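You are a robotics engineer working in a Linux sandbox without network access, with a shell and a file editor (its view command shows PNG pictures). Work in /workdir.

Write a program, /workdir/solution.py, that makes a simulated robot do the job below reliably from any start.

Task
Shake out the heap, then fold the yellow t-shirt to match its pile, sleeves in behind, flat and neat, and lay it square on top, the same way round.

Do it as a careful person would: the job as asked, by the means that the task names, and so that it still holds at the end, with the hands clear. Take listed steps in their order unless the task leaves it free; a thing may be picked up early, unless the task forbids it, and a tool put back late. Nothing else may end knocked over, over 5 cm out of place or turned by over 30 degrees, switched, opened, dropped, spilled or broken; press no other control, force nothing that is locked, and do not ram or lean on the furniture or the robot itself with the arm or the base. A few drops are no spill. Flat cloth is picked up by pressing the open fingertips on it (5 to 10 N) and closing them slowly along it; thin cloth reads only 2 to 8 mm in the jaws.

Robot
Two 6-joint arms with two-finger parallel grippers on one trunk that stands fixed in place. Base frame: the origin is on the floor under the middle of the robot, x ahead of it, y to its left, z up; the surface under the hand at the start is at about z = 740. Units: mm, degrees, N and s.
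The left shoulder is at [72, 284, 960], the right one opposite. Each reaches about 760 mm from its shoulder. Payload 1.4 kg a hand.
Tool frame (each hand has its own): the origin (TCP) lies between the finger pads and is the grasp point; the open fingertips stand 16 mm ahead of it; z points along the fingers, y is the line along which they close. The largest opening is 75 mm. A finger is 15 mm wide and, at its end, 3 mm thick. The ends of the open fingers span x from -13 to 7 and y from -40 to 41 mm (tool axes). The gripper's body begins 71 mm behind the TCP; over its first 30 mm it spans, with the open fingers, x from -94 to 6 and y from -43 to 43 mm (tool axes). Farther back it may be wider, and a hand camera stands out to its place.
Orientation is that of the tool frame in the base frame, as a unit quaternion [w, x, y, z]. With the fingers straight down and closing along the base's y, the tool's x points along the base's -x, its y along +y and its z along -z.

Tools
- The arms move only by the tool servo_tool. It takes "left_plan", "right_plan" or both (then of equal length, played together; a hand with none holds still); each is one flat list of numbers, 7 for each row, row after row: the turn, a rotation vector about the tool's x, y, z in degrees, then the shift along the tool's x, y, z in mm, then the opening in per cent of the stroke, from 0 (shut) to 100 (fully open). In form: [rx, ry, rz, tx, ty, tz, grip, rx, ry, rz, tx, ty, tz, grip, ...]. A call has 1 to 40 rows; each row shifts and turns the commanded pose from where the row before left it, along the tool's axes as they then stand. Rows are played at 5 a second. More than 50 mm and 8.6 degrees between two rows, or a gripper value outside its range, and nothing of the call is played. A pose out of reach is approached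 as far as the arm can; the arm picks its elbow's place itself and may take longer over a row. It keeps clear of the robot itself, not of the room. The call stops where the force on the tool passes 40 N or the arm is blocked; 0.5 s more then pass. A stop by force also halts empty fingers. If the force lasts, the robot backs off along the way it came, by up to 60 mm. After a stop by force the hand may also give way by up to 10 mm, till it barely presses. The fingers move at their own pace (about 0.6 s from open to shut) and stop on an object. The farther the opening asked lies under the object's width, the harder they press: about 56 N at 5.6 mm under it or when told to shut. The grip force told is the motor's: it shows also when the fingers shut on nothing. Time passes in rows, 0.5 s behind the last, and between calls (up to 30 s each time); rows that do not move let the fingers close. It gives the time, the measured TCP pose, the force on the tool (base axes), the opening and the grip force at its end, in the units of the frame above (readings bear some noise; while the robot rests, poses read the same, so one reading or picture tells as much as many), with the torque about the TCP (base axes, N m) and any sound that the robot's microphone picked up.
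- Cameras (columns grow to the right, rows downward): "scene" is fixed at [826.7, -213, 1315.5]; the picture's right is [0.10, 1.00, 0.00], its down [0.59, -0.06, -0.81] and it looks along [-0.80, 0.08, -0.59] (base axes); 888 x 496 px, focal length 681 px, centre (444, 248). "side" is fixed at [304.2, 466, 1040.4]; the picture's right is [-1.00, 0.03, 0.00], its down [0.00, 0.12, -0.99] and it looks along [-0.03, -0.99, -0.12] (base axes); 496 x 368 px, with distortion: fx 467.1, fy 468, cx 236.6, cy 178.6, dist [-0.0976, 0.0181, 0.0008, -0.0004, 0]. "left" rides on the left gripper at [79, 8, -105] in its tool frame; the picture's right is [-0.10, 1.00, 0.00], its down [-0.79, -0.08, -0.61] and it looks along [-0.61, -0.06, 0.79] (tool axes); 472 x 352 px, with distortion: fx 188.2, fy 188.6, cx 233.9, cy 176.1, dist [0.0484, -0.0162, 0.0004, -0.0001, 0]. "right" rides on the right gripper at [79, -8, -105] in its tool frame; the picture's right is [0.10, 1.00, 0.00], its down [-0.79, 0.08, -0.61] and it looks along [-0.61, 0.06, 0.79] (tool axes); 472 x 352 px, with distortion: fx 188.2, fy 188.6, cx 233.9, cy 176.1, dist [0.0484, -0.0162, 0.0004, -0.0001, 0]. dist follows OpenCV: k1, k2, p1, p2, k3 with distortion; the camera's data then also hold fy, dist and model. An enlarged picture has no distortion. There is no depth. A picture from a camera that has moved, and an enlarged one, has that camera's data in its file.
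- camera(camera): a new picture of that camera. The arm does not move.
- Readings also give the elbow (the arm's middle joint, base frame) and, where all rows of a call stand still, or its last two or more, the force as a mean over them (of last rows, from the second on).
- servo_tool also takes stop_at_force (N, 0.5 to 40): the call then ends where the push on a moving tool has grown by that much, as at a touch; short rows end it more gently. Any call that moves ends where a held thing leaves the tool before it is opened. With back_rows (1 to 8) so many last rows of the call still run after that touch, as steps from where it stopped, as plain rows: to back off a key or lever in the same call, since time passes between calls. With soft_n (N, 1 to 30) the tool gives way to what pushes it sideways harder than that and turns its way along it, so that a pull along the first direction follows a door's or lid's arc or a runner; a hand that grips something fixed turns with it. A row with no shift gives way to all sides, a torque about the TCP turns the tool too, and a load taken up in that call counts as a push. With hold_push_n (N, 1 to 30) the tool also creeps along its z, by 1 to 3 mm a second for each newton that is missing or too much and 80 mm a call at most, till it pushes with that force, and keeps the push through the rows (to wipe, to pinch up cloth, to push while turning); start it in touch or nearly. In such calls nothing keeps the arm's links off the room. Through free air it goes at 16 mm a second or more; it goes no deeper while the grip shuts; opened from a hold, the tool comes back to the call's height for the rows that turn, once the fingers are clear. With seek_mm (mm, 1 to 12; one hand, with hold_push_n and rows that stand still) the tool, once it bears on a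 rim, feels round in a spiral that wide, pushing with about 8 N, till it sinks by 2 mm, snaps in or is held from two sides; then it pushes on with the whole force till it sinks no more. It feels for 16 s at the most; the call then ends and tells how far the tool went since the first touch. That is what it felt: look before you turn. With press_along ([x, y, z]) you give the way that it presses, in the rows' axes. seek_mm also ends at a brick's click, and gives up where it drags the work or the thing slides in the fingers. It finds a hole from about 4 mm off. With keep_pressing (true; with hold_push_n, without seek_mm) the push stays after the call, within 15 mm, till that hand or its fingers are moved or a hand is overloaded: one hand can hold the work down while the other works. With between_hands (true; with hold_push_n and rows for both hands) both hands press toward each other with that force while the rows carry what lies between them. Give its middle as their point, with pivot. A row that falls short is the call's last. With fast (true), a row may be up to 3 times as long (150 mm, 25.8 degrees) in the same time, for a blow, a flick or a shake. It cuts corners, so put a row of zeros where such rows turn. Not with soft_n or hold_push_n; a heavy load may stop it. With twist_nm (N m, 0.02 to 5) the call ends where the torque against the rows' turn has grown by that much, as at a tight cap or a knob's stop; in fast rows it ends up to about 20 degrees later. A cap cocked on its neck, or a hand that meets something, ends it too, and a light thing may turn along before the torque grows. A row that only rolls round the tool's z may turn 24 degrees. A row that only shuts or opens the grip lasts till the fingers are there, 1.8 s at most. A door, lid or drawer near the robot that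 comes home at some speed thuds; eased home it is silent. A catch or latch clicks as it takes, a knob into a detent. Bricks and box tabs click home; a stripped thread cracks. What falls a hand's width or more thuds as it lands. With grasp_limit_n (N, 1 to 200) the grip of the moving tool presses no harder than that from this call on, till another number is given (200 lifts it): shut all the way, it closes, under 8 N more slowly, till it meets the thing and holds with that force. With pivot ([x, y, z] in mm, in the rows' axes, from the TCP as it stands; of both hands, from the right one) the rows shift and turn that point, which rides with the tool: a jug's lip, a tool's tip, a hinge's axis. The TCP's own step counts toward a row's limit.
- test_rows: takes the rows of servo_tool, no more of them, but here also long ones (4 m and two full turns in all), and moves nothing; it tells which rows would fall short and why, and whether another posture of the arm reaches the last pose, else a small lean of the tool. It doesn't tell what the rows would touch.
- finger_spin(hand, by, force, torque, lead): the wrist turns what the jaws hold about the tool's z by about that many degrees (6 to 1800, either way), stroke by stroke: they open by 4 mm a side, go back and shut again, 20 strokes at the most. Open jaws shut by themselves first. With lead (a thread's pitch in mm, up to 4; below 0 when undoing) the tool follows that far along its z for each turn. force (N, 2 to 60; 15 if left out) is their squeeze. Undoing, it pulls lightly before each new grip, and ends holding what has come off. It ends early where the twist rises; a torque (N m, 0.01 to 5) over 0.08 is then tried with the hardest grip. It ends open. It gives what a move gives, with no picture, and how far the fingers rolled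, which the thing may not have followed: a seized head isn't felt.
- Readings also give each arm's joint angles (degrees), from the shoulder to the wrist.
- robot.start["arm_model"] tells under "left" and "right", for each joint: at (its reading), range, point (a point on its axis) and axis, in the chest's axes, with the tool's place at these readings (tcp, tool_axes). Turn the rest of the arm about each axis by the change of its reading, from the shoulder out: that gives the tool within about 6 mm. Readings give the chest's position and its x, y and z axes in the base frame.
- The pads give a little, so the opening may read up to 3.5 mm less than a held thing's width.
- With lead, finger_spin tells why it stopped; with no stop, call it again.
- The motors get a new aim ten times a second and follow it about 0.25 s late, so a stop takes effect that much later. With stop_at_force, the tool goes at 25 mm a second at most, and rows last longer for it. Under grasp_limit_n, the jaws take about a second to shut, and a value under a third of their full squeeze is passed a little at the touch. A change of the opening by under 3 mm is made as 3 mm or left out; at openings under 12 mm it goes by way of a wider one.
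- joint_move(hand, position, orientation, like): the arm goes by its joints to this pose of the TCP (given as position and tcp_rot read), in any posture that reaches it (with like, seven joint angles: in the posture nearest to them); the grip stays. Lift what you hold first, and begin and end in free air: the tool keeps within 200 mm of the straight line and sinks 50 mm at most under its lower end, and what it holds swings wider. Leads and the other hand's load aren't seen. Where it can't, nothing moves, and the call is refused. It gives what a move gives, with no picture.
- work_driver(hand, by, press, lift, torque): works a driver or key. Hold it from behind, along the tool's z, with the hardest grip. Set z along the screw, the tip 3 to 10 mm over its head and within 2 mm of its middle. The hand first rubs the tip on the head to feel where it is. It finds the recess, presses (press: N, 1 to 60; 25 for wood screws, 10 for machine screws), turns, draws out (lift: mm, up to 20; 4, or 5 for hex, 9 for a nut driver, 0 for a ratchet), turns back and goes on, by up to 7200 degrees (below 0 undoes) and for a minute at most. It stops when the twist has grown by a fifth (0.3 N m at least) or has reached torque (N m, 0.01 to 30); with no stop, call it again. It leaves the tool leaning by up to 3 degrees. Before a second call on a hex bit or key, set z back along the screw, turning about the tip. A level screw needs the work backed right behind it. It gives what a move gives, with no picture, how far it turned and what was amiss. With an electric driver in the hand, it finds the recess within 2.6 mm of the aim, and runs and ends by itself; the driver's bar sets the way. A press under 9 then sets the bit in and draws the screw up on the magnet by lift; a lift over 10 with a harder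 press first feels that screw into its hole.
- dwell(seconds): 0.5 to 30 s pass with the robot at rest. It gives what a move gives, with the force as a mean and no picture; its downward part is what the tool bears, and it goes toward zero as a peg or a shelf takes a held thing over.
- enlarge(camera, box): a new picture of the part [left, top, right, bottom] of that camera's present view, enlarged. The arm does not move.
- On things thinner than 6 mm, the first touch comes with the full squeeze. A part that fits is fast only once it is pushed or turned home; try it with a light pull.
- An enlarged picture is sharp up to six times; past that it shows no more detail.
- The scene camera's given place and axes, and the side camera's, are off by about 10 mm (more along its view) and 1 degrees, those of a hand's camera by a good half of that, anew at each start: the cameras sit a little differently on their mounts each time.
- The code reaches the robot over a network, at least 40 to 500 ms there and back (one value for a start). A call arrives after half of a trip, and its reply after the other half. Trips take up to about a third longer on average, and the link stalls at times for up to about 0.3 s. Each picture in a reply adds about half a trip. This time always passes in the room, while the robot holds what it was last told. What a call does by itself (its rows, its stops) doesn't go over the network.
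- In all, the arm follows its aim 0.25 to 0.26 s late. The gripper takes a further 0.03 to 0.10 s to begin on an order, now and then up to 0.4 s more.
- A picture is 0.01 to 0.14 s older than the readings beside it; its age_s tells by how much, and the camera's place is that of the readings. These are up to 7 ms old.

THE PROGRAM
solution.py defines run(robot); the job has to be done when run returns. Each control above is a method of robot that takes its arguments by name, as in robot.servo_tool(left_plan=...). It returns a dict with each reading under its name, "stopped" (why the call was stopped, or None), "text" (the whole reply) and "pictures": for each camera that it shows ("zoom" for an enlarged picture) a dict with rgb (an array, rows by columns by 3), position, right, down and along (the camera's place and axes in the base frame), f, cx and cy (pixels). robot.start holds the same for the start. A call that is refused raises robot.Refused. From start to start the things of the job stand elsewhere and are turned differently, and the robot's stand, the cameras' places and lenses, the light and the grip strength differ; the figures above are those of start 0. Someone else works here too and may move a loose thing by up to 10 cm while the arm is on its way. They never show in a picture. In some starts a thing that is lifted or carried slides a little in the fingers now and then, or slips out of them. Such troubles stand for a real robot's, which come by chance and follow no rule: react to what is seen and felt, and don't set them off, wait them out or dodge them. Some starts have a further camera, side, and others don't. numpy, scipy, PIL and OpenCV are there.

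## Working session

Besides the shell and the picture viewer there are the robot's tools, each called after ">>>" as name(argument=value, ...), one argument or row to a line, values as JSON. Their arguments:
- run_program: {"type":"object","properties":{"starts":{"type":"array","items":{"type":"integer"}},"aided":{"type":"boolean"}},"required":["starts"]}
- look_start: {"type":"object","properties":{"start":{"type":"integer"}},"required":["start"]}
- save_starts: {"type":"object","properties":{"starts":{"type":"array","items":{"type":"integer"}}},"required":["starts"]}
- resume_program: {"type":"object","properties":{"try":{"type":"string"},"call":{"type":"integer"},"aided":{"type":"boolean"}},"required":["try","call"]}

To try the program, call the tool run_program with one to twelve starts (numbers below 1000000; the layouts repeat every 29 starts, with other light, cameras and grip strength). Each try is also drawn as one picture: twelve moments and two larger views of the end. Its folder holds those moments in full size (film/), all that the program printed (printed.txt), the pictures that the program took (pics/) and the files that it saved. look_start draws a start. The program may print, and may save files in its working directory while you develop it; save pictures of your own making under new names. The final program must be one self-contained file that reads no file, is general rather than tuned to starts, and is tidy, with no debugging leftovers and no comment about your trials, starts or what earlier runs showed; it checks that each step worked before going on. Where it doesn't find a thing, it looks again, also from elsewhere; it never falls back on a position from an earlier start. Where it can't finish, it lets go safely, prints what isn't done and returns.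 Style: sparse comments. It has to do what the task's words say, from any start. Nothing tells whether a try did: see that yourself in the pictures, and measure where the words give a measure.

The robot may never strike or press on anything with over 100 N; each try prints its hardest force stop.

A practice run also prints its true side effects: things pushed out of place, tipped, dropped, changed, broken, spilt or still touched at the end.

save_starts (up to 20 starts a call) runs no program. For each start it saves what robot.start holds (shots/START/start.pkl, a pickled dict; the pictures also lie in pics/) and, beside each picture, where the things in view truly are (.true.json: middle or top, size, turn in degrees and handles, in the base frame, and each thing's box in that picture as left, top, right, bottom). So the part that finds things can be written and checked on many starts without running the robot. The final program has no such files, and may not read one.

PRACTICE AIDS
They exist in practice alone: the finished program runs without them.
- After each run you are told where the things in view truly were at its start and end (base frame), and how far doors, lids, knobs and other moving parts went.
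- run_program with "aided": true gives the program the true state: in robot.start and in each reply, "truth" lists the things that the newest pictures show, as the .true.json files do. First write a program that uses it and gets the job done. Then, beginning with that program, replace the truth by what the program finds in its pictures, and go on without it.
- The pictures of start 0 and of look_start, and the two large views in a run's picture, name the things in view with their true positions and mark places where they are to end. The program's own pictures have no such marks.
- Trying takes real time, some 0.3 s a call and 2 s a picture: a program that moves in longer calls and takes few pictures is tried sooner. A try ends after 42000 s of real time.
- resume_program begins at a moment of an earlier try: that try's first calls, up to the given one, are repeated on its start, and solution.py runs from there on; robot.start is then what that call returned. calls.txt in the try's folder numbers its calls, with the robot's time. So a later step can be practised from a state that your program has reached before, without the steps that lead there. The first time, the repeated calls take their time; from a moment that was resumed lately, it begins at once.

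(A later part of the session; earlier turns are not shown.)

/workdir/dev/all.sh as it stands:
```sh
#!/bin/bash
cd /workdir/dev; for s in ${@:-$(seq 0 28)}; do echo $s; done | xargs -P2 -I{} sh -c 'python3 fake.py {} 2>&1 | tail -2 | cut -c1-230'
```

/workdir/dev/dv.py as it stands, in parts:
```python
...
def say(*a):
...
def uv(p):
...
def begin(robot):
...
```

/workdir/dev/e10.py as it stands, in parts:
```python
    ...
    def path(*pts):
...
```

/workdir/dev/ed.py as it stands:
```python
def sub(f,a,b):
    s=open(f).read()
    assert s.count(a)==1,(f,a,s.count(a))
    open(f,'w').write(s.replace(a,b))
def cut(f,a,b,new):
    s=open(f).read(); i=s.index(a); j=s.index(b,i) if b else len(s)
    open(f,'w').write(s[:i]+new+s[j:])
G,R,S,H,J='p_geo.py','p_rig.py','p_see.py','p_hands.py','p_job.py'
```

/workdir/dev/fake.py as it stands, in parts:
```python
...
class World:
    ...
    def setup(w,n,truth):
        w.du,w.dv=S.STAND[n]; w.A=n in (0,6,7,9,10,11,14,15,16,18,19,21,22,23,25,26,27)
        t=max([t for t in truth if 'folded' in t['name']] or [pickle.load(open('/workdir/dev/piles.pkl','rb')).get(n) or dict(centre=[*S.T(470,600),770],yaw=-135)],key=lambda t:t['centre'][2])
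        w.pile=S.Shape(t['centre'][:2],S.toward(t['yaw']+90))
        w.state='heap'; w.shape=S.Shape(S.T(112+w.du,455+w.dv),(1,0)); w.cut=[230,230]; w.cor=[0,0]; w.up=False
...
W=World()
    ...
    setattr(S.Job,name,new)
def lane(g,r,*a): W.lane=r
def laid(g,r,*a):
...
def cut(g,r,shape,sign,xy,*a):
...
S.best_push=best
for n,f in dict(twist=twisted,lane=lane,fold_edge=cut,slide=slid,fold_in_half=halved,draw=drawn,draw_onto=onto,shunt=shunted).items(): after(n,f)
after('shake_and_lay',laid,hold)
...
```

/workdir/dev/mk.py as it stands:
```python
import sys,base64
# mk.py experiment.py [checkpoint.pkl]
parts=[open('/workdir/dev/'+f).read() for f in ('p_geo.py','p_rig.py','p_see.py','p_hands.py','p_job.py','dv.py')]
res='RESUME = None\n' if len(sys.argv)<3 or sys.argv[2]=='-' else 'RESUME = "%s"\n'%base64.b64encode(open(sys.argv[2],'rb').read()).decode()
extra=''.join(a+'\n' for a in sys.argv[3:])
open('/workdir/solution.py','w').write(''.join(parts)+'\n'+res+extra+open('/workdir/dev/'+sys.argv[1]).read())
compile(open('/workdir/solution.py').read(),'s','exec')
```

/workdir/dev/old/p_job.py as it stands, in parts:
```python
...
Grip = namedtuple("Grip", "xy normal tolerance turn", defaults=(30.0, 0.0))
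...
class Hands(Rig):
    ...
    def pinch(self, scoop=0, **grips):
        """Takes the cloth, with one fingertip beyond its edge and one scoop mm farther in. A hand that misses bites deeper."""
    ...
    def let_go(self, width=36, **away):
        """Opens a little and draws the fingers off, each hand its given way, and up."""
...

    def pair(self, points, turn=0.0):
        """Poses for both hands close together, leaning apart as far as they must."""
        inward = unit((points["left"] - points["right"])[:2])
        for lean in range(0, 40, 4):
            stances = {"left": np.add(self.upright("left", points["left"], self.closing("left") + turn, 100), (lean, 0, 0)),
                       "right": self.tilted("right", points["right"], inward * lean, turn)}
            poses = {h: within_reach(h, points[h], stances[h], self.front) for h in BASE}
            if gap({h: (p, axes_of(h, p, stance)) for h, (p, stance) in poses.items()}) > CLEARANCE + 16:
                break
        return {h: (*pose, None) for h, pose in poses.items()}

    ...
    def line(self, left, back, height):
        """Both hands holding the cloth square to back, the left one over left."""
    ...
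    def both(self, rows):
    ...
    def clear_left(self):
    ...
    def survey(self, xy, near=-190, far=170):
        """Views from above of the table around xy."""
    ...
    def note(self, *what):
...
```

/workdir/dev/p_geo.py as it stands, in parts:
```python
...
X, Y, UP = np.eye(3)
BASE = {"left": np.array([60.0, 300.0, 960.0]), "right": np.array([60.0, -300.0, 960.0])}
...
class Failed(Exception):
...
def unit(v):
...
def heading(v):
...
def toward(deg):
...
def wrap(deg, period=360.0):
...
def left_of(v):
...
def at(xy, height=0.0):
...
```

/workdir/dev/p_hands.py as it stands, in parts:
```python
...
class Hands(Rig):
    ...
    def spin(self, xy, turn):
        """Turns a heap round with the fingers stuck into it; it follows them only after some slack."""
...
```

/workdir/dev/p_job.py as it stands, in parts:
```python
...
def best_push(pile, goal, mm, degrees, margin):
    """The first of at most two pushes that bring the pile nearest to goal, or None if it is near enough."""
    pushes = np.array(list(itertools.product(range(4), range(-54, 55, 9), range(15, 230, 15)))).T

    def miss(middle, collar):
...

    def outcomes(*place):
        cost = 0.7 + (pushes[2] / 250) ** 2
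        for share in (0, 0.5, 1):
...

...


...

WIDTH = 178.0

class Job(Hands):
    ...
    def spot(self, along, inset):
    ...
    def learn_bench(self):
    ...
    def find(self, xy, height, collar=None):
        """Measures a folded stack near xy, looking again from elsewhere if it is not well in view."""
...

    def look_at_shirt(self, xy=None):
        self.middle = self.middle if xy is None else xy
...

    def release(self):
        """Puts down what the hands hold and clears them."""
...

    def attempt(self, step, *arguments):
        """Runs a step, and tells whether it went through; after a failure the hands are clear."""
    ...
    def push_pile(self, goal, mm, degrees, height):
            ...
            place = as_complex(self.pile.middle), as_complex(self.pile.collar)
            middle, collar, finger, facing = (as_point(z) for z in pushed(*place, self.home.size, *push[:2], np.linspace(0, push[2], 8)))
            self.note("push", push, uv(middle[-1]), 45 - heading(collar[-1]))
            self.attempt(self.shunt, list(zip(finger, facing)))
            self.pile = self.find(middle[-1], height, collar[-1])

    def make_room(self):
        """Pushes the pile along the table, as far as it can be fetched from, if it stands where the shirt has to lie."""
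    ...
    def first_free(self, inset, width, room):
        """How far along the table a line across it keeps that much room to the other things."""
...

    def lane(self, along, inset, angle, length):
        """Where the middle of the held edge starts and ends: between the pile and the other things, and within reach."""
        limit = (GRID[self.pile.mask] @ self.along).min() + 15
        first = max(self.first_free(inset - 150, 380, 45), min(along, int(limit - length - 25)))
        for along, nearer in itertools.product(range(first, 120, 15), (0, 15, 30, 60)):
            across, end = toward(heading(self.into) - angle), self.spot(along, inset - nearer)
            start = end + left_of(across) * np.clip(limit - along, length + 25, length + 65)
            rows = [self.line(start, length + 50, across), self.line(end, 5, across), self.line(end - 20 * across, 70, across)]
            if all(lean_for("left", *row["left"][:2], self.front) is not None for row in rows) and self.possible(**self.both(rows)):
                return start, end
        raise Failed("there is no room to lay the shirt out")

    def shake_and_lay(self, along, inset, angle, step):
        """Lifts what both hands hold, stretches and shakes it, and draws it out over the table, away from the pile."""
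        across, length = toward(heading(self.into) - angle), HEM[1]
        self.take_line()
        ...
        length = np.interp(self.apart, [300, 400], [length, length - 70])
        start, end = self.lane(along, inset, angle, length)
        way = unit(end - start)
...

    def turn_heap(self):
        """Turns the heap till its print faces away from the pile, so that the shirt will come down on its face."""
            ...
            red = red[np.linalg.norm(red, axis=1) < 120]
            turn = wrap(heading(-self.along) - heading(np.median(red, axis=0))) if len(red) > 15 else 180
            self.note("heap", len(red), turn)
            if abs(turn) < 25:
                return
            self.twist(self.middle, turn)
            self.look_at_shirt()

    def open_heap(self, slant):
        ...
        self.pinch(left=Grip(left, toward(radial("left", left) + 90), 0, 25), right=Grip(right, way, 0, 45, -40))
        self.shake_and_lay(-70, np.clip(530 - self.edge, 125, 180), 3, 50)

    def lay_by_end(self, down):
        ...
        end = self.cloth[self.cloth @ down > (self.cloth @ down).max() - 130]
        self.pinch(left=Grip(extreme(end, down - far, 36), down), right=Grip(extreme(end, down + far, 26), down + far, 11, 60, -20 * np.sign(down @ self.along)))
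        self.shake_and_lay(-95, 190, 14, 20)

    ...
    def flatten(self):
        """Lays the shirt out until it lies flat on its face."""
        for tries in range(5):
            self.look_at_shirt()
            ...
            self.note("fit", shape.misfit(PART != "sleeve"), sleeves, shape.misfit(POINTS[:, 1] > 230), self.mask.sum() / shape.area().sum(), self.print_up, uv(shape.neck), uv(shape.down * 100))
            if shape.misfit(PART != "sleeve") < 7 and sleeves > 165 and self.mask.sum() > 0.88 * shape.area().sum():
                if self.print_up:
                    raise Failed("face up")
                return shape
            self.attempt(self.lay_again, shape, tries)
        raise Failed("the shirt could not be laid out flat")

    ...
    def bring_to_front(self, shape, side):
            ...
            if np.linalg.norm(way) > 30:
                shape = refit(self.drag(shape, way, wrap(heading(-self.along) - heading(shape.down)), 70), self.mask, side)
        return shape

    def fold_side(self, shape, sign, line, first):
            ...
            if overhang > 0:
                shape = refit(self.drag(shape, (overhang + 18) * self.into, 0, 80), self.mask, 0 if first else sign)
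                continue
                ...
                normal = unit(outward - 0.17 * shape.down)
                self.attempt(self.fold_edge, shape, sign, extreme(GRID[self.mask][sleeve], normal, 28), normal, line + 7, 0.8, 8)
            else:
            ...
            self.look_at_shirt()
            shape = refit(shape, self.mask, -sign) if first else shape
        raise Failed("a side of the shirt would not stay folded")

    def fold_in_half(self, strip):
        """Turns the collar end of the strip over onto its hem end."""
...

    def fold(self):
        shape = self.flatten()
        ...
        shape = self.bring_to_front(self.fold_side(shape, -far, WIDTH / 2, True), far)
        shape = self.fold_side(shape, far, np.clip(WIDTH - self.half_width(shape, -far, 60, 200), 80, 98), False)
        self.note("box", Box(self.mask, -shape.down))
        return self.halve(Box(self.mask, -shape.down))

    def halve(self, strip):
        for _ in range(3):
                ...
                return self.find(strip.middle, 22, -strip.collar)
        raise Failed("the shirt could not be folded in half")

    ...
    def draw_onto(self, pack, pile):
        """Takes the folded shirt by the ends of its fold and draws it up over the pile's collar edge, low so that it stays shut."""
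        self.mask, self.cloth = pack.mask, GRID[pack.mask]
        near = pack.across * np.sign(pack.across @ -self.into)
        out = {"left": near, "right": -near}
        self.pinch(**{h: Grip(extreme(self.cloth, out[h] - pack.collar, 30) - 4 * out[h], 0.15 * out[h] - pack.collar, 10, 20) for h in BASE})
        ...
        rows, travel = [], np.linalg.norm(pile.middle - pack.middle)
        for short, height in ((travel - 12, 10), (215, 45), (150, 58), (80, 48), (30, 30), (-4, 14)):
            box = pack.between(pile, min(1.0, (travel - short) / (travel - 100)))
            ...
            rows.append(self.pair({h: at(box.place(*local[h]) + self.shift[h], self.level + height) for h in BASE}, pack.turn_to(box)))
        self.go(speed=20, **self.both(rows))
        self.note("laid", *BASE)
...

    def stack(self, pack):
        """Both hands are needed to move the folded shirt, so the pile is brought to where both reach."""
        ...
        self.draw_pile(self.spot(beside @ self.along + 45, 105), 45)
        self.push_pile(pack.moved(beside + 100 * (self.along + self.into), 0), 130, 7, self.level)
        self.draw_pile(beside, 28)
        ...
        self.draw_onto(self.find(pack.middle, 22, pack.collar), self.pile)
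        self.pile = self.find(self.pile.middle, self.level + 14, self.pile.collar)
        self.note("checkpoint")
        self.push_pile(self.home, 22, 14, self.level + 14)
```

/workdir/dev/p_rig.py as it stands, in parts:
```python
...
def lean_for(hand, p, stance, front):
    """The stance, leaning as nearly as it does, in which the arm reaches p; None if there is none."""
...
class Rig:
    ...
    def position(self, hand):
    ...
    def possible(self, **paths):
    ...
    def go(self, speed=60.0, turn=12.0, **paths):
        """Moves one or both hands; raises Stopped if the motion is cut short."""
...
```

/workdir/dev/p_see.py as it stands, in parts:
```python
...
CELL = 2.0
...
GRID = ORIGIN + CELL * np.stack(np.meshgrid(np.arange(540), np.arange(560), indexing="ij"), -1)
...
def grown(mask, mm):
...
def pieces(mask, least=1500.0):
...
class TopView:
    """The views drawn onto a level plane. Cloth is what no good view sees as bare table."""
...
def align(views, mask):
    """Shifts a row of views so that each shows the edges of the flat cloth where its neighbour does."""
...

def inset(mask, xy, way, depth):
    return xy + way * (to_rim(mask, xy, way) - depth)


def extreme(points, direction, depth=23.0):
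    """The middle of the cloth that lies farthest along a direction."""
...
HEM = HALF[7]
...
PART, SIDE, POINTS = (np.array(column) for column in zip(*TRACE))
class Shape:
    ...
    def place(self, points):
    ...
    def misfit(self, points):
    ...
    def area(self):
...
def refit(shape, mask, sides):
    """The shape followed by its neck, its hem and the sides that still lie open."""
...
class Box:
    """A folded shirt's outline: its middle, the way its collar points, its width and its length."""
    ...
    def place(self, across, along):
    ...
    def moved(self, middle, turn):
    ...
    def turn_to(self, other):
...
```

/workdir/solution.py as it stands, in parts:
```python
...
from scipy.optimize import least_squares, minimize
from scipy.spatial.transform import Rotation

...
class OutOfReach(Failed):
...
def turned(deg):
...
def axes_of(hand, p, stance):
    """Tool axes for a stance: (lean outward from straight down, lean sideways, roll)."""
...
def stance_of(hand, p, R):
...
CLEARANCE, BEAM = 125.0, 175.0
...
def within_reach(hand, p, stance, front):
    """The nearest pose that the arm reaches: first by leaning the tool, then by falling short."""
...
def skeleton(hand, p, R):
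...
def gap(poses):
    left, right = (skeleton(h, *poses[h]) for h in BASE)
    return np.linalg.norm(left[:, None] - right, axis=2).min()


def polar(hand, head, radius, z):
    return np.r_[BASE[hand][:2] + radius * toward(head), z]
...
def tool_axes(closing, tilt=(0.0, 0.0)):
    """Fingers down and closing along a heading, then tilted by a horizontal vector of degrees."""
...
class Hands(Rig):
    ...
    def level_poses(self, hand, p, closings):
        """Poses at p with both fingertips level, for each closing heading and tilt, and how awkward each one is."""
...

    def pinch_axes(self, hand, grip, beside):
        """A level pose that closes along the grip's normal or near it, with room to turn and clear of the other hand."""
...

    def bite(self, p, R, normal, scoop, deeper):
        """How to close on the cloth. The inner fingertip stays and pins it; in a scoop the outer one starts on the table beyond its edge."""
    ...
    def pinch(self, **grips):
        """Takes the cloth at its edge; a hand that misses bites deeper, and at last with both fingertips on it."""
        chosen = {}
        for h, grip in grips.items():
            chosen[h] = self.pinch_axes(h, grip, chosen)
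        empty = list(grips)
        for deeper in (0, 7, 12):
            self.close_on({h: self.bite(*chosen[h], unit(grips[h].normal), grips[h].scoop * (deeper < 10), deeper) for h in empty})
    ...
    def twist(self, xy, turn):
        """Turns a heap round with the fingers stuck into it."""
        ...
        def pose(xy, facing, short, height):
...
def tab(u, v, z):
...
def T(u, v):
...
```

```bash
cd /workdir/dev; cat > /tmp/ed2.py <<'EOF'
import sys; sys.path.insert(0,'/workdir/dev')
from ed import *
sub(J,'range(15, 230, 15)','range(30, 230, 15)')
sub(J,'WIDTH = 178.0','WIDTH = 170.0')
cut(J,'    def look_at_shirt','    def release','''    def map_shirt(self):
        top = TopView(self.views, 4)
        found = pieces(top.cloth & ~grown(self.clutter, 10) & ~grown(self.pile.mask, 14), 9000)
        if found:
            self.mask = min(found, key=lambda m: np.linalg.norm(GRID[m] - self.middle, axis=1).min())
            self.middle, self.print_up = GRID[self.mask].mean(0), (top.red & self.mask).sum() > 40
            self.cloth = GRID[self.mask & (GRID @ self.into > self.edge + 6)]
        return bool(found)

    def look_at_shirt(self, xy=None):
        self.middle = self.middle if xy is None else xy
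        for xy in (self.middle, self.spot(60, 150), self.spot(250, 200)):
            self.views = self.survey(xy)
            self.note("views", "shirt", self.views)
            if self.map_shirt():
                if self.mask.sum() * CELL ** 2 > 55000:
                    align(self.views, self.mask)
                    self.map_shirt()
                return self.note("checkpoint")
        raise Failed("the shirt is not to be seen")

''')
sub(J,'np.linspace(0, push[2], 8)','np.linspace(0, push[2], push[2] // 40 + 2)')
sub(J,'self.pile = self.find(middle[-1], height, collar[-1])','self.pile = self.find(middle[-1], height)')
cut(J,'    def lane(','    def shake_and_lay','''    def lane(self, along, inset, angle, length):
        """The way of the held edge as the shirt is drawn out: between the pile and the other things, and within reach."""
        limit, across = (GRID[self.pile.mask] @ self.along).min() + 15, toward(heading(self.into) - angle)
        first = max(self.first_free(inset - 150, 380, 55 + 2.5 * angle), min(along, int(limit - length - 25)))
        for along, nearer in itertools.product(range(first, 120, 15), (0, 15, 30, 60)):
            end, back = self.spot(along, inset - nearer), left_of(across)
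            run = np.clip(limit - along, length + 25, length + 65)
            steps = (run, length + 50), (run - 12, length - 50), (length * 0.6, length * 0.42), (50, 28), (0, 6), (-10, 60)
            rows = [self.line(end + back * short, height, across) for short, height in steps]
            if all(lean_for("left", *row["left"][:2], self.front) is not None for row in rows[:-1]) and self.possible(**self.both(rows)):
                self.note("lane", uv(end), run, self.apart)
                return rows[:-1], end
        raise Failed("there is no room to lay the shirt out")

''')
cut(J,'        start, end = self.lane(','    def turn_heap','''        rows, end = self.lane(along, inset, angle, length)
        self.go(speed=25, **self.both(rows[:1]))
        self.go(speed=42, **self.both(rows[1:]))
        self.note("laid", *BASE)
        way = -left_of(across)
        self.middle = end - way * length / 2
        self.let_go(left=unit(way - 0.6 * across) * sweep, right=way * sweep)
        self.clear_left()

''')
sub(J,'def shake_and_lay(self, along, inset, angle, step):','def shake_and_lay(self, along, inset, angle, step, sweep):')
sub(J,'125, 180), 3, 50)','125, 180), 3, 50, 0.4)')
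sub(J,'self.shake_and_lay(-95, 190, 14, 20)','self.shake_and_lay(-95, 190, 14, 20, 0.8)')
sub(J,'turn = wrap(heading(-self.along) - heading(np.median(red, axis=0))) if','turn = wrap(heading(-self.along) - 21 - heading(np.median(red, axis=0))) if')
sub(J,'if abs(turn) < 25:','if abs(turn) < 22:')
sub(J,'self.twist(self.middle, turn)','self.spin(self.middle, turn)')
sub(J,'''        self.pinch(left=Grip(extreme(end, down - far, 36), down), right''','''        near = inset(self.mask, inset(self.mask, extreme(end, down - far, 60), -far, 35), down, 18)
        self.pinch(left=Grip(near, down), right''')
sub(J,'for tries in range(5):','for tries in range(6):')
cut(J,'            if shape.misfit(PART != "sleeve") < 7','            self.attempt(self.lay_again','''            if shape.misfit(PART != "sleeve") < 7 and sleeves > 165 and self.mask.sum() > 0.88 * shape.area().sum():
                if self.print_up == (shape.down @ self.along < 0):
                    raise Failed("wrong way round")
                if not self.print_up:
                    return shape
''')
sub(J,'70), self.mask, side)','70), self.mask, [side])')
sub(J,'self.mask, 0 if first else sign)','self.mask, [sign, -sign] if first else [sign])')
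sub(J,'refit(shape, self.mask, -sign) if first','refit(shape, self.mask, [-sign]) if first')
sub(J,'line + 7, 0.8, 8)','line, 0.8, 8)')
cut(J,'    def fold_in_half','    def fold(self)','''    def fold_in_half(self, strip, neck):
        """Turns the collar end of the strip over onto its hem end."""
        down, far = -strip.collar, strip.across * np.sign(strip.across @ self.into)
        out = {"left": -far, "right": far}
        neck = neck + 0.3 * far * ((strip.middle - neck) @ far)
        self.pinch(**{h: Grip(inset(self.mask, neck + 60 * (down + out[h]), -down, 17), 0.2 * out[h] - down) for h in BASE})
        first = {h: self.position(h)[:2] for h in BASE}
        levels = self.cloth @ down
        top, hem = np.percentile(levels, [0.2, 99])
        aside = np.diff([np.percentile(self.cloth[abs(levels - level) < 40] @ far, [2, 98]).mean() for level in (top + 80, hem - 70)])
        way = {h: down * (top + hem + 18 - 2 * (first[h] - self.shift[h]) @ down) + far * aside for h in BASE}
        self.note("half", hem - top, aside, uv(way["left"]), uv(way["right"]))
        rows = []
        for a in np.radians([35, 65, 95, 125, 150, 168, 180]):
            share = (1 - np.cos(a)) / 2
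            points = {h: at(first[h] + way[h] * share, 18 + (0.37 * way[h] @ down - 18) * np.sin(a)) for h in BASE}
            rows.append(self.pair(points, tilt=-down * PITCH * share))
        self.go(speed=36, **self.both(rows))
        self.note("halved", *BASE)
        self.note("snap")
        self.let_go(**{h: unit(down + 0.4 * out[h]) for h in BASE})
        self.note("snap")
        self.clear_left()

''')
sub(J,'80, 98), False)','76, 94), False)')
sub(J,'return self.halve(Box(self.mask, -shape.down))','return self.halve(shape)')
cut(J,'    def halve(','        raise Failed("the shirt could not be folded in half")','''    def halve(self, shape):
        for _ in range(3):
            strip = Box(self.mask, -shape.down)
            self.attempt(self.fold_in_half, strip, refit(shape, self.mask, []).neck)
            self.look_at_shirt(strip.middle - 90 * strip.collar)
            if Box(self.mask, strip.collar).size[1] < HEM[1] - 60:
                return self.find(self.middle, 22, -strip.collar)
''')
sub(J,'((travel - 12, 10), (215, 45), (150, 58), (80, 48), (30, 30), (-4, 14))','((travel - 12, 10), (215, 50), (160, 0.73 * PEAK), (110, 0.88 * PEAK), (60, PEAK), (25, 0.73 * PEAK), (5, 32), (-4, 14))')
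sub(J,'self.go(speed=20, **self.both(rows))','self.go(speed=SPEED, **self.both(rows))')
sub(J,'130, 7, self.level)','130, 12, self.level)')
sub(J,'self.level + 14, self.pile.collar)','self.level + 14)')
sub(J,'''        self.mask, self.cloth = pack.mask, GRID[pack.mask]
''','''        self.mask, self.cloth = pack.mask, GRID[pack.mask]
        pack = pack.moved(pack.place(0, max(0, 192 - pack.size[1]) / 2), 0)
''')
sub(H,'def pair(self, points, turn=0.0):','def pair(self, points, turn=0.0, tilt=0.0):')
sub(H,'inward * lean, turn)}','inward * lean + tilt, turn)}')
EOF
python3 /tmp/ed2.py
cat > e62.py <<'EOF'

PITCH, PEAK, SPEED = 35, 85, 20


def run(robot):
    global PITCH, PEAK, SPEED
    g, _ = begin(robot)
    n = g.robot.number
    PEAK, SPEED = [(85, 20), (100, 20), (70, 20), (85, 35)][n % 4]
    say("variant", PITCH, PEAK, SPEED)
    try:
        g.learn_bench()
        g.make_room()
        g.stack(g.fold())
    except Failed as failure:
        say("GAVE UP", failure)
        g.release()
    say("END", g.robot.t, "home", uv(g.home.middle), "pile", uv(g.pile.middle), g.home.turn_to(g.pile))
EOF
python3 - <<'EOF'
import sys; sys.path.insert(0,'/workdir/dev')
from ed import *
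sub('fake.py','twist=twisted','spin=twisted')
sub('fake.py','def lane(g,r,*a): W.lane=r','def lane(g,r,*a): W.lane=(r[1]+S.left_of(S.toward(S.heading(g.into)-a[2])),r[1])')
EOF
grep -n "inset" p_job.py | head -30
```

```text
57:    def spot(self, along, inset):
58:        return self.along * along + self.into * (self.edge + inset)
167:    def first_free(self, inset, width, room):
170:            if not sample(self.clutter, np.linspace(self.spot(along - room, inset), self.spot(along - room, inset + width), 40)).any():
174:    def lane(self, along, inset, angle, length):
177:        first = max(self.first_free(inset - 150, 380, 55 + 2.5 * angle), min(along, int(limit - length - 25)))
179:            end, back = self.spot(along, inset - nearer), left_of(across)
188:    def shake_and_lay(self, along, inset, angle, step, sweep):
193:        over = self.spot(230, min(inset + 20, 600 - self.edge))
203:        rows, end = self.lane(along, inset, angle, length)
235:        near = inset(self.mask, inset(self.mask, extreme(end, down - far, 60), -far, 35), down, 18)
330:        self.pinch(**{h: Grip(inset(self.mask, neck + 60 * (down + out[h]), -down, 17), 0.2 * out[h] - down) for h in BASE})
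```

```bash
cd /workdir/dev; sed -i 's/inset(self.mask/from_rim(self.mask/g' p_job.py; sed -i 's/^def inset(mask/def from_rim(mask/' p_see.py; python3 mk.py e62.py && time ./all.sh 0 3 5 21 1 8
```

```text
start 3 ['FAILED a pose lies out of reach', 'FAILED a pose lies out of reach', 'FAILED a pose lies out of reach', 'FAILED a pose lies out of reach', 'FAILED a pose lies out of reach', 'GAVE UP the shirt could not be folded in half
start 0 ['FAILED a pose lies out of reach', 'FAILED a pose lies out of reach', 'FAILED a pose lies out of reach', 'FAILED a pose lies out of reach', 'FAILED a pose lies out of reach', 'GAVE UP the shirt could not be folded in half
start 5 ['END 318.9999999999997 home [456. 605.] pile [456. 605.] -1.4687995910644531'] pushes 4 slides 2
start 21 ['FAILED a pose lies out of reach', 'FAILED a pose lies out of reach', 'FAILED a pose lies out of reach', 'FAILED a pose lies out of reach', 'FAILED a pose lies out of reach', 'GAVE UP the shirt could not be folded in hal
start 1 ['FAILED a pose lies out of reach', 'FAILED a pose lies out of reach', 'FAILED a pose lies out of reach', 'GAVE UP the shirt could not be folded in half', 'END 231.59999999999985 home [484. 621.] pile [484. 621.] 0.0'] pus
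start 8 ['FAILED a pose lies out of reach', 'FAILED a pose lies out of reach', 'FAILED a pose lies out of reach', 'GAVE UP the shirt could not be folded in half', 'END 232.19999999999987 home [510. 532.] pile [510. 532.] 0.0'] pus
real	1m15.302s
user	2m18.279s
sys	0m8.539s
```

```bash
cd /workdir/dev; cut -c1-200 /tmp/fake3/log.txt | tail -70 | head -50
```

```text
== shirt #176 t=184 real 14 top 852.0 open 0.21
    side -1.0 1717 0 -22.15 [206. 187. 116.  92.] [307. 632.] [-97. -25.]
    edge [257. 405.] [-208.  105.] 85.0
    aim right [-2. -0.] 0.97 [-0.  0. -0.]
pressed  #179 t=187.6 r uv [256. 395. 742.] err [-0. -0. 15.] F [ 0.  0. 13.] open 39.0 st [-1. -8.  6.]
closed   #180 t=189.0 r uv [248. 413. 742.] err [-0. -0. 18.] F [ 0.  0. 16.] open 3 st [-1. -8.  6.]
pinched  #181 t=189.8 r uv [252. 412. 755.] err [-0. -0. -0.] F [0. 0. 0.] open 3 st [-1. -8.  6.]
    held at 199.15 106.57
folded   #182 t=192.6 r uv [203. 635. 753.] err [-0. -0. -0.] F [0. 0. 0.] open 3 st [ 10.  33. -50.]
== shirt #190 t=200 real 15 top 852.0 open 0.21
    side -1.0 0 0 -9633.4 [88. 88. 87. 87.] [307. 633.] [-97. -25.]
    drag [ -13. -116.] 14.46
pressed  #192 t=203.2 r uv [144. 543. 742.] err [-0. -0. 13.] F [ 0.  0. 11.] open 75.0 st [ 0. -0. 62.]
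slid     #194 t=205.8 r uv [114. 421. 742.] err [-0. -0.  9.] F [0. 0. 7.] open 75.0 st [ 0. -0. 61.]
== shirt #202 t=212 real 16 top 852.0 open 0.21
    side 1.0 1944 580 -207.62 [214. 189. 144. 144.] [292. 470.] [-100.   -2.]
    edge [-85. 594.] [132. 374.] 84
    aim right [-0. -2.] 0.98 [-0.  0. -0.]
pressed  #205 t=215.6 r uv [-88. 600. 742.] err [-0. -0. 11.] F [0. 0. 9.] open 34.0 st [ -7.   4. -61.]
closed   #206 t=217.0 r uv [-85. 585. 742.] err [-0. -0. 14.] F [ 0.  0. 12.] open 3 st [ -7.   4. -61.]
pinched  #207 t=217.8 r uv [-84. 587. 755.] err [-0. -0. -0.] F [0. 0. 0.] open 3 st [ -7.   4. -61.]
    held at 123.51 371.78
folded   #208 t=219.6 r uv [-65. 508. 753.] err [-0. -0. -0.] F [0. 0. 0.] open 3 st [ 24. -15. -85.]
== shirt #216 t=227 real 17 top 852.0 open 0.21
    side 1.0 1870 0 -234.38 [216. 189. 124. 101.] [292. 470.] [-100.   -2.]
    edge [184. 679.] [211. 103.] 82.44
    aim right [-2. -4.] 0.97 [-0.  0.  0.]
pressed  #219 t=230.4 r uv [174. 680. 742.] err [-0. -0. 17.] F [ 0.  0. 18.] open 37.0 st [ 17.  20. -49.]
closed   #220 t=231.8 r uv [173. 662. 742.] err [-0. -0. 20.] F [ 0.  0. 21.] open 3 st [ 17.  20. -49.]
pinched  #221 t=232.6 r uv [180. 672. 758.] err [-0. -0.  0.] F [0. 0. 0.] open 3 st [ 17.  20. -49.]
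    held at 202.79 102.95
folded   #222 t=235.4 r uv [193. 432. 753.] err [-0. -0.  0.] F [0. 0. 0.] open 3 st [ 19. -36. -28.]
== shirt #230 t=242 real 19 top 852.0 open 0.21
    side 1.0 0 0 -9633.4 [92. 93. 93. 94.] [292. 470.] [-100.   -2.]
    box [ 92. 469.] theta 1 [180. 383.] fill 0.99
    aim left [-0. -0.] 0.97 [-0. -0.  0.]
    aim right [-0. -0.] 0.97 [-0. -0.  0.]
pressed  #234 t=246.0 l uv [270. 399. 742.] err [-0.  0. 21.] F [ 0.  0. 21.] open 26.0 st [24.  4. -8.]
pressed  #234 t=246.0 r uv [263. 526. 742.] err [-0. -0. 16.] F [ 0.  0. 19.] open 26.0 st [  7.  35. -78.]
closed   #235 t=247.4 l uv [259. 399. 742.] err [ 0.  0. 24.] F [ 0.  0. 24.] open 3 st [24.  4. -8.]
closed   #235 t=247.4 r uv [254. 518. 742.] err [-0. -0. 19.] F [ 0.  0. 22.] open 3 st [  7.  35. -78.]
pinched  #236 t=248.2 l uv [259. 412. 755.] err [ 0.  0. -0.] F [0. 0. 0.] open 3 st [24.  4. -8.]
pinched  #236 t=248.2 r uv [261. 523. 756.] err [-0. -0.  0.] F [0. 0. 0.] open 3 st [  7.  35. -78.]
    half 380.58 [0.] [-346.   -3.] [-351.   -3.]
    FAILED a pose lies out of reach
== shirt #247 t=259 real 20 top 852.0 open 0.21
    aim left [-0. -0.] 0.97 [-0.  0.  0.]
    aim right [-0. -0.] 0.97 [-0.  0.  0.]
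pressed  #251 t=262.4 l uv [270. 399. 742.] err [ 0. -0. 21.] F [ 0.  0. 21.] open 26.0 st [24.  4. -8.]
pressed  #251 t=262.4 r uv [261. 526. 742.] err [-0. -0. 16.] F [ 0.  0. 19.] open 26.0 st [  5.  36. -87.]
```

```bash
cd /workdir/dev; cat > /tmp/t1.py <<'EOF'
import os; os.makedirs('/tmp/fakeX',exist_ok=True); os.chdir('/tmp/fakeX')
import sys; sys.path.insert(0,'/workdir')
from solution import *
p=tab(261,523,756); R=axes_of('right',p,(7,35,-78))
up=turned(np.degrees(np.arccos(-R[2, 2])) * unit(np.cross(R[:, 2], -UP))) @ R
cl=heading(up[:2,1]); print('closing uv',uv(toward(cl)*100),'z',uv(R[:,2]*100))
for pitch in (0,20,35):
  for lean in (0,12,24,36):
    q=tab(-85,520,758); st=stance_of('right',q,tool_axes(cl,T(pitch,-lean)))
    l=lean_for('right',q,st,None)
    pl,sl=within_reach('left',tab(-85,410,758),(30+lean,-25,0),None)
    print(pitch,lean,st,l,sl,None if l is None else round(gap(dict(left=(pl,axes_of('left',pl,sl)),right=(q,axes_of('right',q,l))))))
EOF
python3 /tmp/t1.py; grep -h "halved" ../runs/055_*/log.txt | cut -c1-150; grep -B8 "halved" ../runs/055_start3/log.txt | cut -c1-150
```

```text
closing uv [-75. -67.] z [ 39. -43. -81.]
0 0 [  -0.    0. -121.] [  -0.    0. -108.] [ 48. -25.   0.] 106
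0 12 [ -11.    4. -121.] [ -11.    4. -108.] [ 48. -25.   0.] 128
0 24 [ -23.    7. -122.] [ -23.    7. -108.] [ 52. -25.   0.] 156
0 36 [ -35.   10. -124.] [ -35.   10. -108.] [ 52. -25.   0.] 163
20 0 [   6.   19. -120.] [  -3.   19. -108.] [ 48. -25.   0.] 134
20 12 [  -6.   23. -122.] [ -31.   23. -108.] [ 48. -25.   0.] 163
20 24 [ -18.   26. -125.] None [ 52. -25.   0.] None
20 36 [ -31.   29. -129.] None [ 52. -25.   0.] None
35 0 [  12.   33. -117.] None [ 48. -25.   0.] None
35 12 [  -1.   37. -121.] None [ 48. -25.   0.] None
35 24 [ -15.   40. -126.] None [ 52. -25.   0.] None
35 36 [ -29.   43. -132.] None [ 52. -25.   0.] None
halved   #222 t=300.5 l uv [-68. 481. 772.] err [ 4.  6. 10.] F [0. 2. 0.] open 1.7 st [ 72. -25. -30.]
halved   #222 t=300.5 r uv [-55. 605. 762.] err [6. 4. 5.] F [-0. -0.  1.] open 2.4 st [  -0.   -0. -108.]
halved   #179 t=229.1 l uv [-62. 442. 774.] err [ 1.  7. 15.] F [ 0. -4.  2.] open 2.2 st [ 54. -25. -30.]
halved   #179 t=229.1 r uv [-61. 573. 765.] err [5. 2. 7.] F [-0.  0.  1.] open 2.6 st [  -4.    1. -108.]
halved   #189 t=262.4 l uv [-54. 496. 778.] err [ 4.  7. 11.] F [-0.  3. -1.] open 1.9 st [ 78. -25. -30.]
halved   #189 t=262.4 r uv [-65. 643. 766.] err [ 2. -5.  8.] F [ 1. -1.  0.] open 4.2 st [-0.  0. 67.]
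halved   #213 t=369.9 l uv [-63. 459. 770.] err [ 3.  4. 12.] F [ 1. -2.  1.] open 2.5 st [ 61. -25. -30.]
halved   #213 t=369.9 r uv [-68. 581. 764.] err [4. 4. 7.] F [ 0. -0.  2.] open 2.8 st [-11.   4.  62.]
    aim left [-0. -0.] 0.95 [5. 2. 6.]
    aim right [-2.  4.] 0.95 [ 3. -0.  3.]
pressed  #176 t=223.1 l uv [259. 391. 746.] err [ 5.  9. 21.] F [-0. -1.  8.] open 38.5 st [ 22.  -1. -20.]
pressed  #176 t=223.1 r uv [261. 546. 745.] err [ 5.  7. 19.] F [0. 1. 8.] open 35.9 st [  3.  20. -88.]
closed   #177 t=224.7 l uv [239. 406. 747.] err [ 3. 19. 25.] F [1. 1. 6.] open 2.6 st [ 22.  -1. -20.]
closed   #177 t=224.7 r uv [257. 541. 744.] err [13. 11. 20.] F [-1.  1.  8.] open 2.6 st [  3.  20. -88.]
pinched  #178 t=225.5 l uv [239. 398. 758.] err [-0.  0.  0.] F [-0. -2.  0.] open 2.6 st [ 22.  -1. -20.]
pinched  #178 t=225.5 r uv [247. 534. 756.] err [-3. -1. -1.] F [-2. -1.  0.] open 2.6 st [  3.  20. -88.]
halved   #179 t=229.1 l uv [-62. 442. 774.] err [ 1.  7. 15.] F [ 0. -4.  2.] open 2.2 st [ 54. -25. -30.]
halved   #179 t=229.1 r uv [-61. 573. 765.] err [5. 2. 7.] F [-0.  0.  1.] open 2.6 st [  -4.    1. -108.]
```

```bash
cd /workdir/dev; cat > /tmp/ed3.py <<'EOF'
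import sys; sys.path.insert(0,'/workdir/dev')
from ed import *
cut(H,'    def pinch_axes','    def bite(','''    def pinch_poses(self, hand, grip):
        """Level poses that close along the grip's normal or near it and leave room to turn: their cost, the arm's shape and the pose."""
        p, R, closing, roll, cost = self.level_poses(hand, at(grip.xy), heading(grip.normal) + np.arange(0, 360, 7.5))
        cost += (wrap(closing - heading(grip.normal), 180) / grip.tolerance) ** 2 + (np.maximum(abs(roll - grip.turn) - 105, 0) / 30) ** 2
        return [(cost[k], skeleton(hand, p[k], R[k]), (p[k], R[k])) for k in np.argsort(cost)[:min(200, np.isfinite(cost).sum())]]

    def choose_poses(self, grips):
        options = itertools.product(*(self.pinch_poses(h, grip) for h, grip in grips.items()))
        for option in sorted(options, key=lambda poses: sum(pose[0] for pose in poses)):
            _, arms, poses = zip(*option)
            if len(arms) == 1 or cdist(*arms).min() > CLEARANCE + 22:
                return dict(zip(grips, poses))
        raise OutOfReach("the cloth lies out of reach")

''')
cut(H,'        chosen = {}\n','        for deeper in','''        chosen, empty = self.choose_poses(grips), list(grips)
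''')
sub(G,'from scipy.spatial.transform','from scipy.spatial.distance import cdist\nfrom scipy.spatial.transform')
cut(R,'    left, right = (skeleton','def polar','''    return cdist(*(skeleton(h, *poses[h]) for h in BASE)).min()


''')
EOF
python3 /tmp/ed3.py; python3 mk.py e62.py; cat > /tmp/t1.py <<'EOF'
import os; os.makedirs('/tmp/fakeX',exist_ok=True); os.chdir('/tmp/fakeX')
import sys,time; sys.path.insert(0,'/workdir')
from solution import *
g=object.__new__(Job); g.front=None
for v0 in (400,450,500):
  t=time.time(); c=g.choose_poses(dict(left=Grip(T(270,v0),T(1,-.2)),right=Grip(T(270,v0+120),T(1,.2))))
  print(v0,{h:(stance_of(h,*c[h]),uv(c[h][1][:,1]*100)) for h in c},round(time.time()-t,2))
for v0 in (410,500):
 for cl in (0,20,40):
  for pitch in (0,20,35):
   out=[]
   for lean in (0,12,24,36):
    q=tab(-85,v0+120,758); st=stance_of('right',q,tool_axes(H(-np.cos(np.radians(cl)),-np.sin(np.radians(cl))),T(pitch,-lean)))
    l=lean_for('right',q,st,None)
    pl,sl=within_reach('left',tab(-85,v0,758),(30+lean,-25,-30),None)
    out+=[l,None if l is None else round(gap(dict(left=(pl,axes_of('left',pl,sl)),right=(q,axes_of('right',q,l)))))]
   print(v0,cl,pitch,*out,sl,uv(pl))
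EOF
python3 /tmp/t1.py
```

```text
400 {'left': (array([36.,  1., -2.]), array([100.,  -7.,   0.])), 'right': (array([ -2.,  20., -95.]), array([-90., -44.,   0.]))} 0.2
450 {'left': (array([36.,  6., -8.]), array([ 98., -20.,   0.])), 'right': (array([  6.,  23., 104.]), array([66., 75.,  0.]))} 0.13
500 {'left': (array([44.,  7., -7.]), array([ 98., -20.,   0.])), 'right': (array([ 12.,  25., 117.]), array([44., 90.,  0.]))} 0.06
410 0 0 [  -0.    0. -108.] 113 [ -11.    4. -108.] 134 [ -23.    7. -108.] 162 [ -35.   10. -108.] 177 [ 60. -25. -30.] [-85. 410. 758.]
410 0 20 [  -1.   19. -108.] 142 [ -30.   23. -108.] 173 None None None None [ 60. -25. -30.] [-85. 410. 758.]
410 0 35 None None None None None None None None [ 60. -25. -30.] [-85. 410. 758.]
410 20 0 [  -0.    0. -108.] 113 [ -11.    4. -108.] 134 [ -23.    7. -108.] 162 [ -35.   10. -108.] 177 [ 60. -25. -30.] [-85. 410. 758.]
410 20 20 [  -1.   19. -108.] 142 [ -30.   23. -108.] 173 None None None None [ 60. -25. -30.] [-85. 410. 758.]
410 20 35 None None None None None None None None [ 60. -25. -30.] [-85. 410. 758.]
410 40 0 [  -0.    0. -108.] 113 [ -11.    4. -108.] 134 [ -23.    7. -108.] 162 [ -35.   10. -108.] 177 [ 60. -25. -30.] [-85. 410. 758.]
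410 40 20 [  -1.   19. -108.] 142 [ -30.   23. -108.] 173 None None None None [ 60. -25. -30.] [-85. 410. 758.]
410 40 35 None None None None None None None None [ 60. -25. -30.] [-85. 410. 758.]
500 0 0 [  -0.    0. -108.] 174 [ -12.    3. -108.] 196 [ -23.    5. -108.] 209 [ -29.    8. -108.] 213 [ 64. -25. -30.] [-68. 466. 768.]
500 0 20 [   5.   19. -108.] 188 [ -11.   22. -108.] 206 [ -26.   24. -108.] 216 None None [ 64. -25. -30.] [-68. 466. 768.]
500 0 35 None None None None None None None None [ 64. -25. -30.] [-68. 466. 768.]
500 20 0 [  -0.    0. -108.] 174 [ -12.    3. -108.] 196 [ -23.    5. -108.] 209 [ -29.    8. -108.] 213 [ 64. -25. -30.] [-68. 466. 768.]
500 20 20 [   5.   19. -108.] 188 [ -11.   22. -108.] 206 [ -26.   24. -108.] 216 None None [ 64. -25. -30.] [-68. 466. 768.]
500 20 35 None None None None None None None None [ 64. -25. -30.] [-68. 466. 768.]
500 40 0 [  -0.    0. -108.] 174 [ -12.    3. -108.] 196 [ -23.    5. -108.] 209 [ -29.    8. -108.] 213 [ 64. -25. -30.] [-68. 466. 768.]
500 40 20 [   5.   19. -108.] 188 [ -11.   22. -108.] 206 [ -26.   24. -108.] 216 None None [ 64. -25. -30.] [-68. 466. 768.]
500 40 35 None None None None None None None None [ 64. -25. -30.] [-68. 466. 768.]
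```

```bash
cd /workdir/dev; ls; ls old; ls ../runs | sed 's/_start.*//' | uniq -c | tr '\n' ' '; ls *.md ../*.md 2>/dev/null
```

```text
M10.pkl
M13.pkl
M19.pkl
M21.pkl
M27.pkl
M28.pkl
MM10.pkl
MM13.pkl
MM19.pkl
MM21.pkl
MM27.pkl
MM28.pkl
X10.pkl
X19.pkl
X21.pkl
all.sh
ba.py
ba2.py
dv.py
e1.py
e10.py
e11.py
e12.py
e14.py
e15.py
e16.py
e17.py
e2.py
e21.py
e22.py
e23.py
e24.py
e25.py
e26.py
e28.py
e29.py
e3.py
e31.py
e32.py
e33.py
e34.py
e35.py
e37.py
e38.py
e39.py
e4.py
e40.py
e41.py
e42.py
e43.py
e45.py
e46.py
e47.py
e48.py
e5.py
e50.py
e51.py
e52.py
e60.py
e61.py
e62.py
ed.py
fake.py
fakeviews.json
kin.py
ld.py
lib0.py
mcache.pkl
mk.py
mo.py
newcal.pkl
old
p_geo.py
p_hands.py
p_job.py
p_rig.py
p_see.py
pics.py
piles.pkl
probe.pkl
pst.py
sc.py
sh.py
sn.py
st.py
t.py
t_b19.py
t_bench.py
t_c53.py
t_c54.py
t_c55.py
t_c56.py
t_cal.py
t_cal2.py
t_col.py
t_fit.py
t_gap.py
t_guard.py
t_lay.py
t_lv.py
t_meas.py
t_newcal.py
t_pile.py
t_red.py
t_reg.py
t_reg2.py
t_seg.py
t_tri.py
t_tri2.py
t_tri3.py
t_tri4.py
t_view.py
tp.py
two.py
vis.py
c10
c9
dv.py
dv_7.py
p_geo.py
p_job.py
p_job_030.py
p_job_1.py
p_rig.py
p_rig_3.py
p_see.py
      1 004       1 005       1 006      10 007       6 008       6 009       6 010       1 011       2 012       1 013       1 014       1 015       1 016       1 017       1 018       1 019       1 020       1 021       1 022       1 023       1 024       1 025       1 026       1 027       1 028       1 029       1 030       6 031       1 032       1 033       1 034       1 035       1 036       1 037       1 038       1 039       1 040       1 041       1 042       1 043       1 044       1 045       1 046       1 047       1 048       1 049       1 050       1 051       1 052       6 053      12 054      12 055 
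```

```bash
cd /workdir/dev; grep -l -i "half\b\|halve" e*.py old/*.py | tr '\n' ' '; echo; grep -n -i "def .*hal" e*.py old/*.py | head -20; ls ../runs/055_start3/pics | grep scene; python3 sn.py '055_start[35]/pics/*scene.png' 3 0 0 888 496 0.7
```

```text
e16.py e26.py e28.py e29.py e33.py e37.py e38.py e42.py e45.py e46.py old/p_job.py old/p_job_030.py old/p_job_1.py old/p_see.py 
old/p_job.py:284:    def fold_in_half(self, strip):
old/p_job_030.py:210:    def fold_in_half(self, strip):
000_scene.json
000_scene.png
208_scene.json
208_scene.png
210_scene.json
210_scene.png
304_scene.json
304_scene.png
6
```

View /workdir/v/b.jpg

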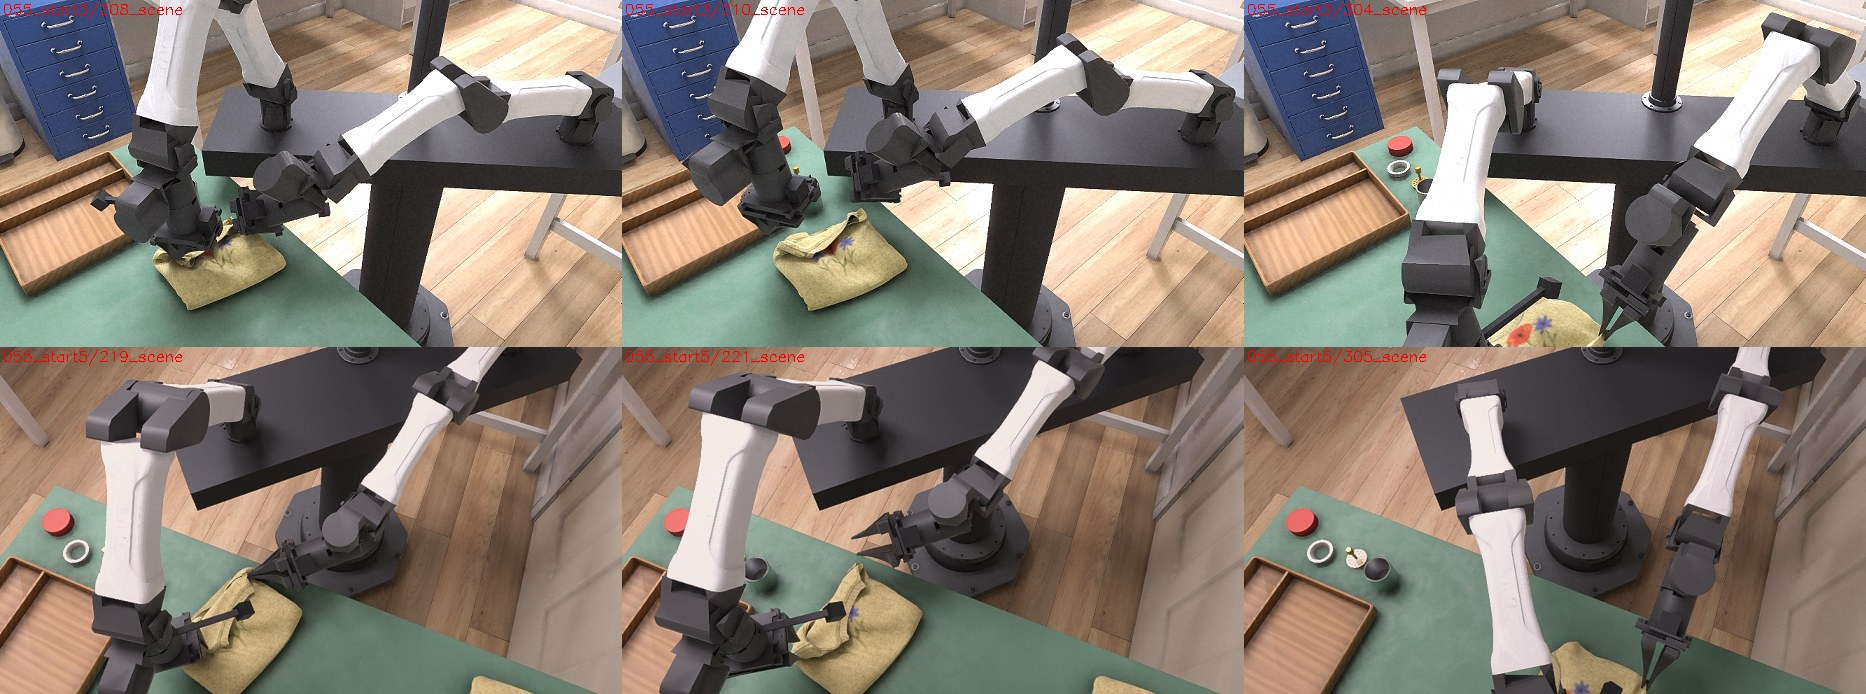

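```bash
cd /workdir/dev; cat e16.py | head -50; echo -----; cat e26.py | head -40
```

```text
def slide(g, a, head, b, turn, height=18, force=4.0):
    """Presses the open fingertips on a (closing along head) and moves them to b, turning."""
    R = rot(UP, head - 90) @ rot(Y, 180)
    st = stance_of("right", a, R)
    if abs(st[2] - turn / 2) > 90:
        R = R @ rot(UP, 180)
    pose = lambda xy, k, h: (at(xy, h + TIP), stance_of("right", xy, rot(UP, turn * k) @ R), 100)
    g.go(right=[pose(a, 0, 100), pose(a, 0, height + 12)])
    h = height
    for k in range(6):
        g.go(speed=16, right=[pose(a, 0, h)])
        show(g, "press %d" % h)
        if g.position("right")[2] - g.target("right")[0][2] > 9:
            break
        h -= 7
    g.go(speed=20, turn=7, right=[pose(a + (b - a) * k, k, h) for k in (0.25, 0.5, 0.75, 1)])
    show(g, "slid")
    g.go(right=[pose(b, 1, 100)])


def run(robot):
    g, _ = begin(robot)
    fold_over(g, T(238, 585), T(1, 0), T(72, 585), T(-1, 0), opening=35, rise=0.7, end=28, tilt=35)
    c, d, w, l = box_of(peek(g, "half", T(-20, 570)), T(-20, 570), T(-1, 0))
    b = T(120, 560)
    slide(g, c, heading(d), b, wrap(radial("right", b) - 80 - heading(d)), height=20)
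    box_of(peek(g, "twist", b), b, T(0, 1))
-----


def run(robot):
    g, _ = begin(robot)
    peek(g, "strip", g.middle, -170, 120)
    strip = Box(g.mask, g.along)
    say(uv(strip.middle), strip.size, heading(strip.collar))
    g.fold_in_half(strip)
    peek(g, "half", strip.middle + 100 * strip.collar, -100, 100)
```

```bash
cd /workdir/runs; ls 016_* 016_*/film 016_*/pics | head -60; ls 055_start3/*.pkl | tr '\n' ' '; grep -n "box\|halved" 055_start*/log.txt | grep -B1 halved | grep box | cut -c1-140
```

```text
016_start0:
c173.pkl
c185.pkl
calls.txt
film.png
log.txt
printed.txt
solution.py
v173_half.pkl
v185_twist.pkl
055_start3/c053.pkl 055_start3/c079.pkl 055_start3/c102.pkl 055_start3/c118.pkl 055_start3/c132.pkl 055_start3/c144.pkl 055_start3/c158.pkl 055_start3/c172.pkl 055_start3/c190.pkl 055_start3/c256.pkl 055_start3/c274.pkl 055_start3/v043_cal.pkl 055_start3/v047_find.pkl 055_start3/v053_shirt.pkl 055_start3/v079_shirt.pkl 055_start3/v102_shirt.pkl 055_start3/v118_shirt.pkl 055_start3/v132_shirt.pkl 055_start3/v144_shirt.pkl 055_start3/v158_shirt.pkl 055_start3/v172_shirt.pkl 055_start3/v190_shirt.pkl 055_start3/v194_find.pkl 055_start3/v198_find.pkl 055_start3/v207_find.pkl 055_start3/v215_find.pkl 055_start3/v223_find.pkl 055_start3/v231_find.pkl 055_start3/v239_find.pkl 055_start3/v247_find.pkl 055_start3/v256_find.pkl 055_start3/v260_find.pkl 055_start3/v274_find.pkl 055_start3/v282_find.pkl 055_start3/v290_find.pkl 055_start3/v298_find.pkl 055_start21/log.txt:105:    box [ 96. 521.] theta 349 [187. 378.] fill 0.97
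055_start3/log.txt:88:    box [ 94. 480.] theta 357 [197. 373.] fill 0.92
055_start5/log.txt:92:    box [ 96. 557.] theta 352 [204. 378.] fill 0.94
055_start6/log.txt:95:    box [ 93. 504.] theta 0 [188. 379.] fill 0.95ls: cannot access '016_*/film': No such file or directory
ls: cannot access '016_*/pics': No such file or directory
```

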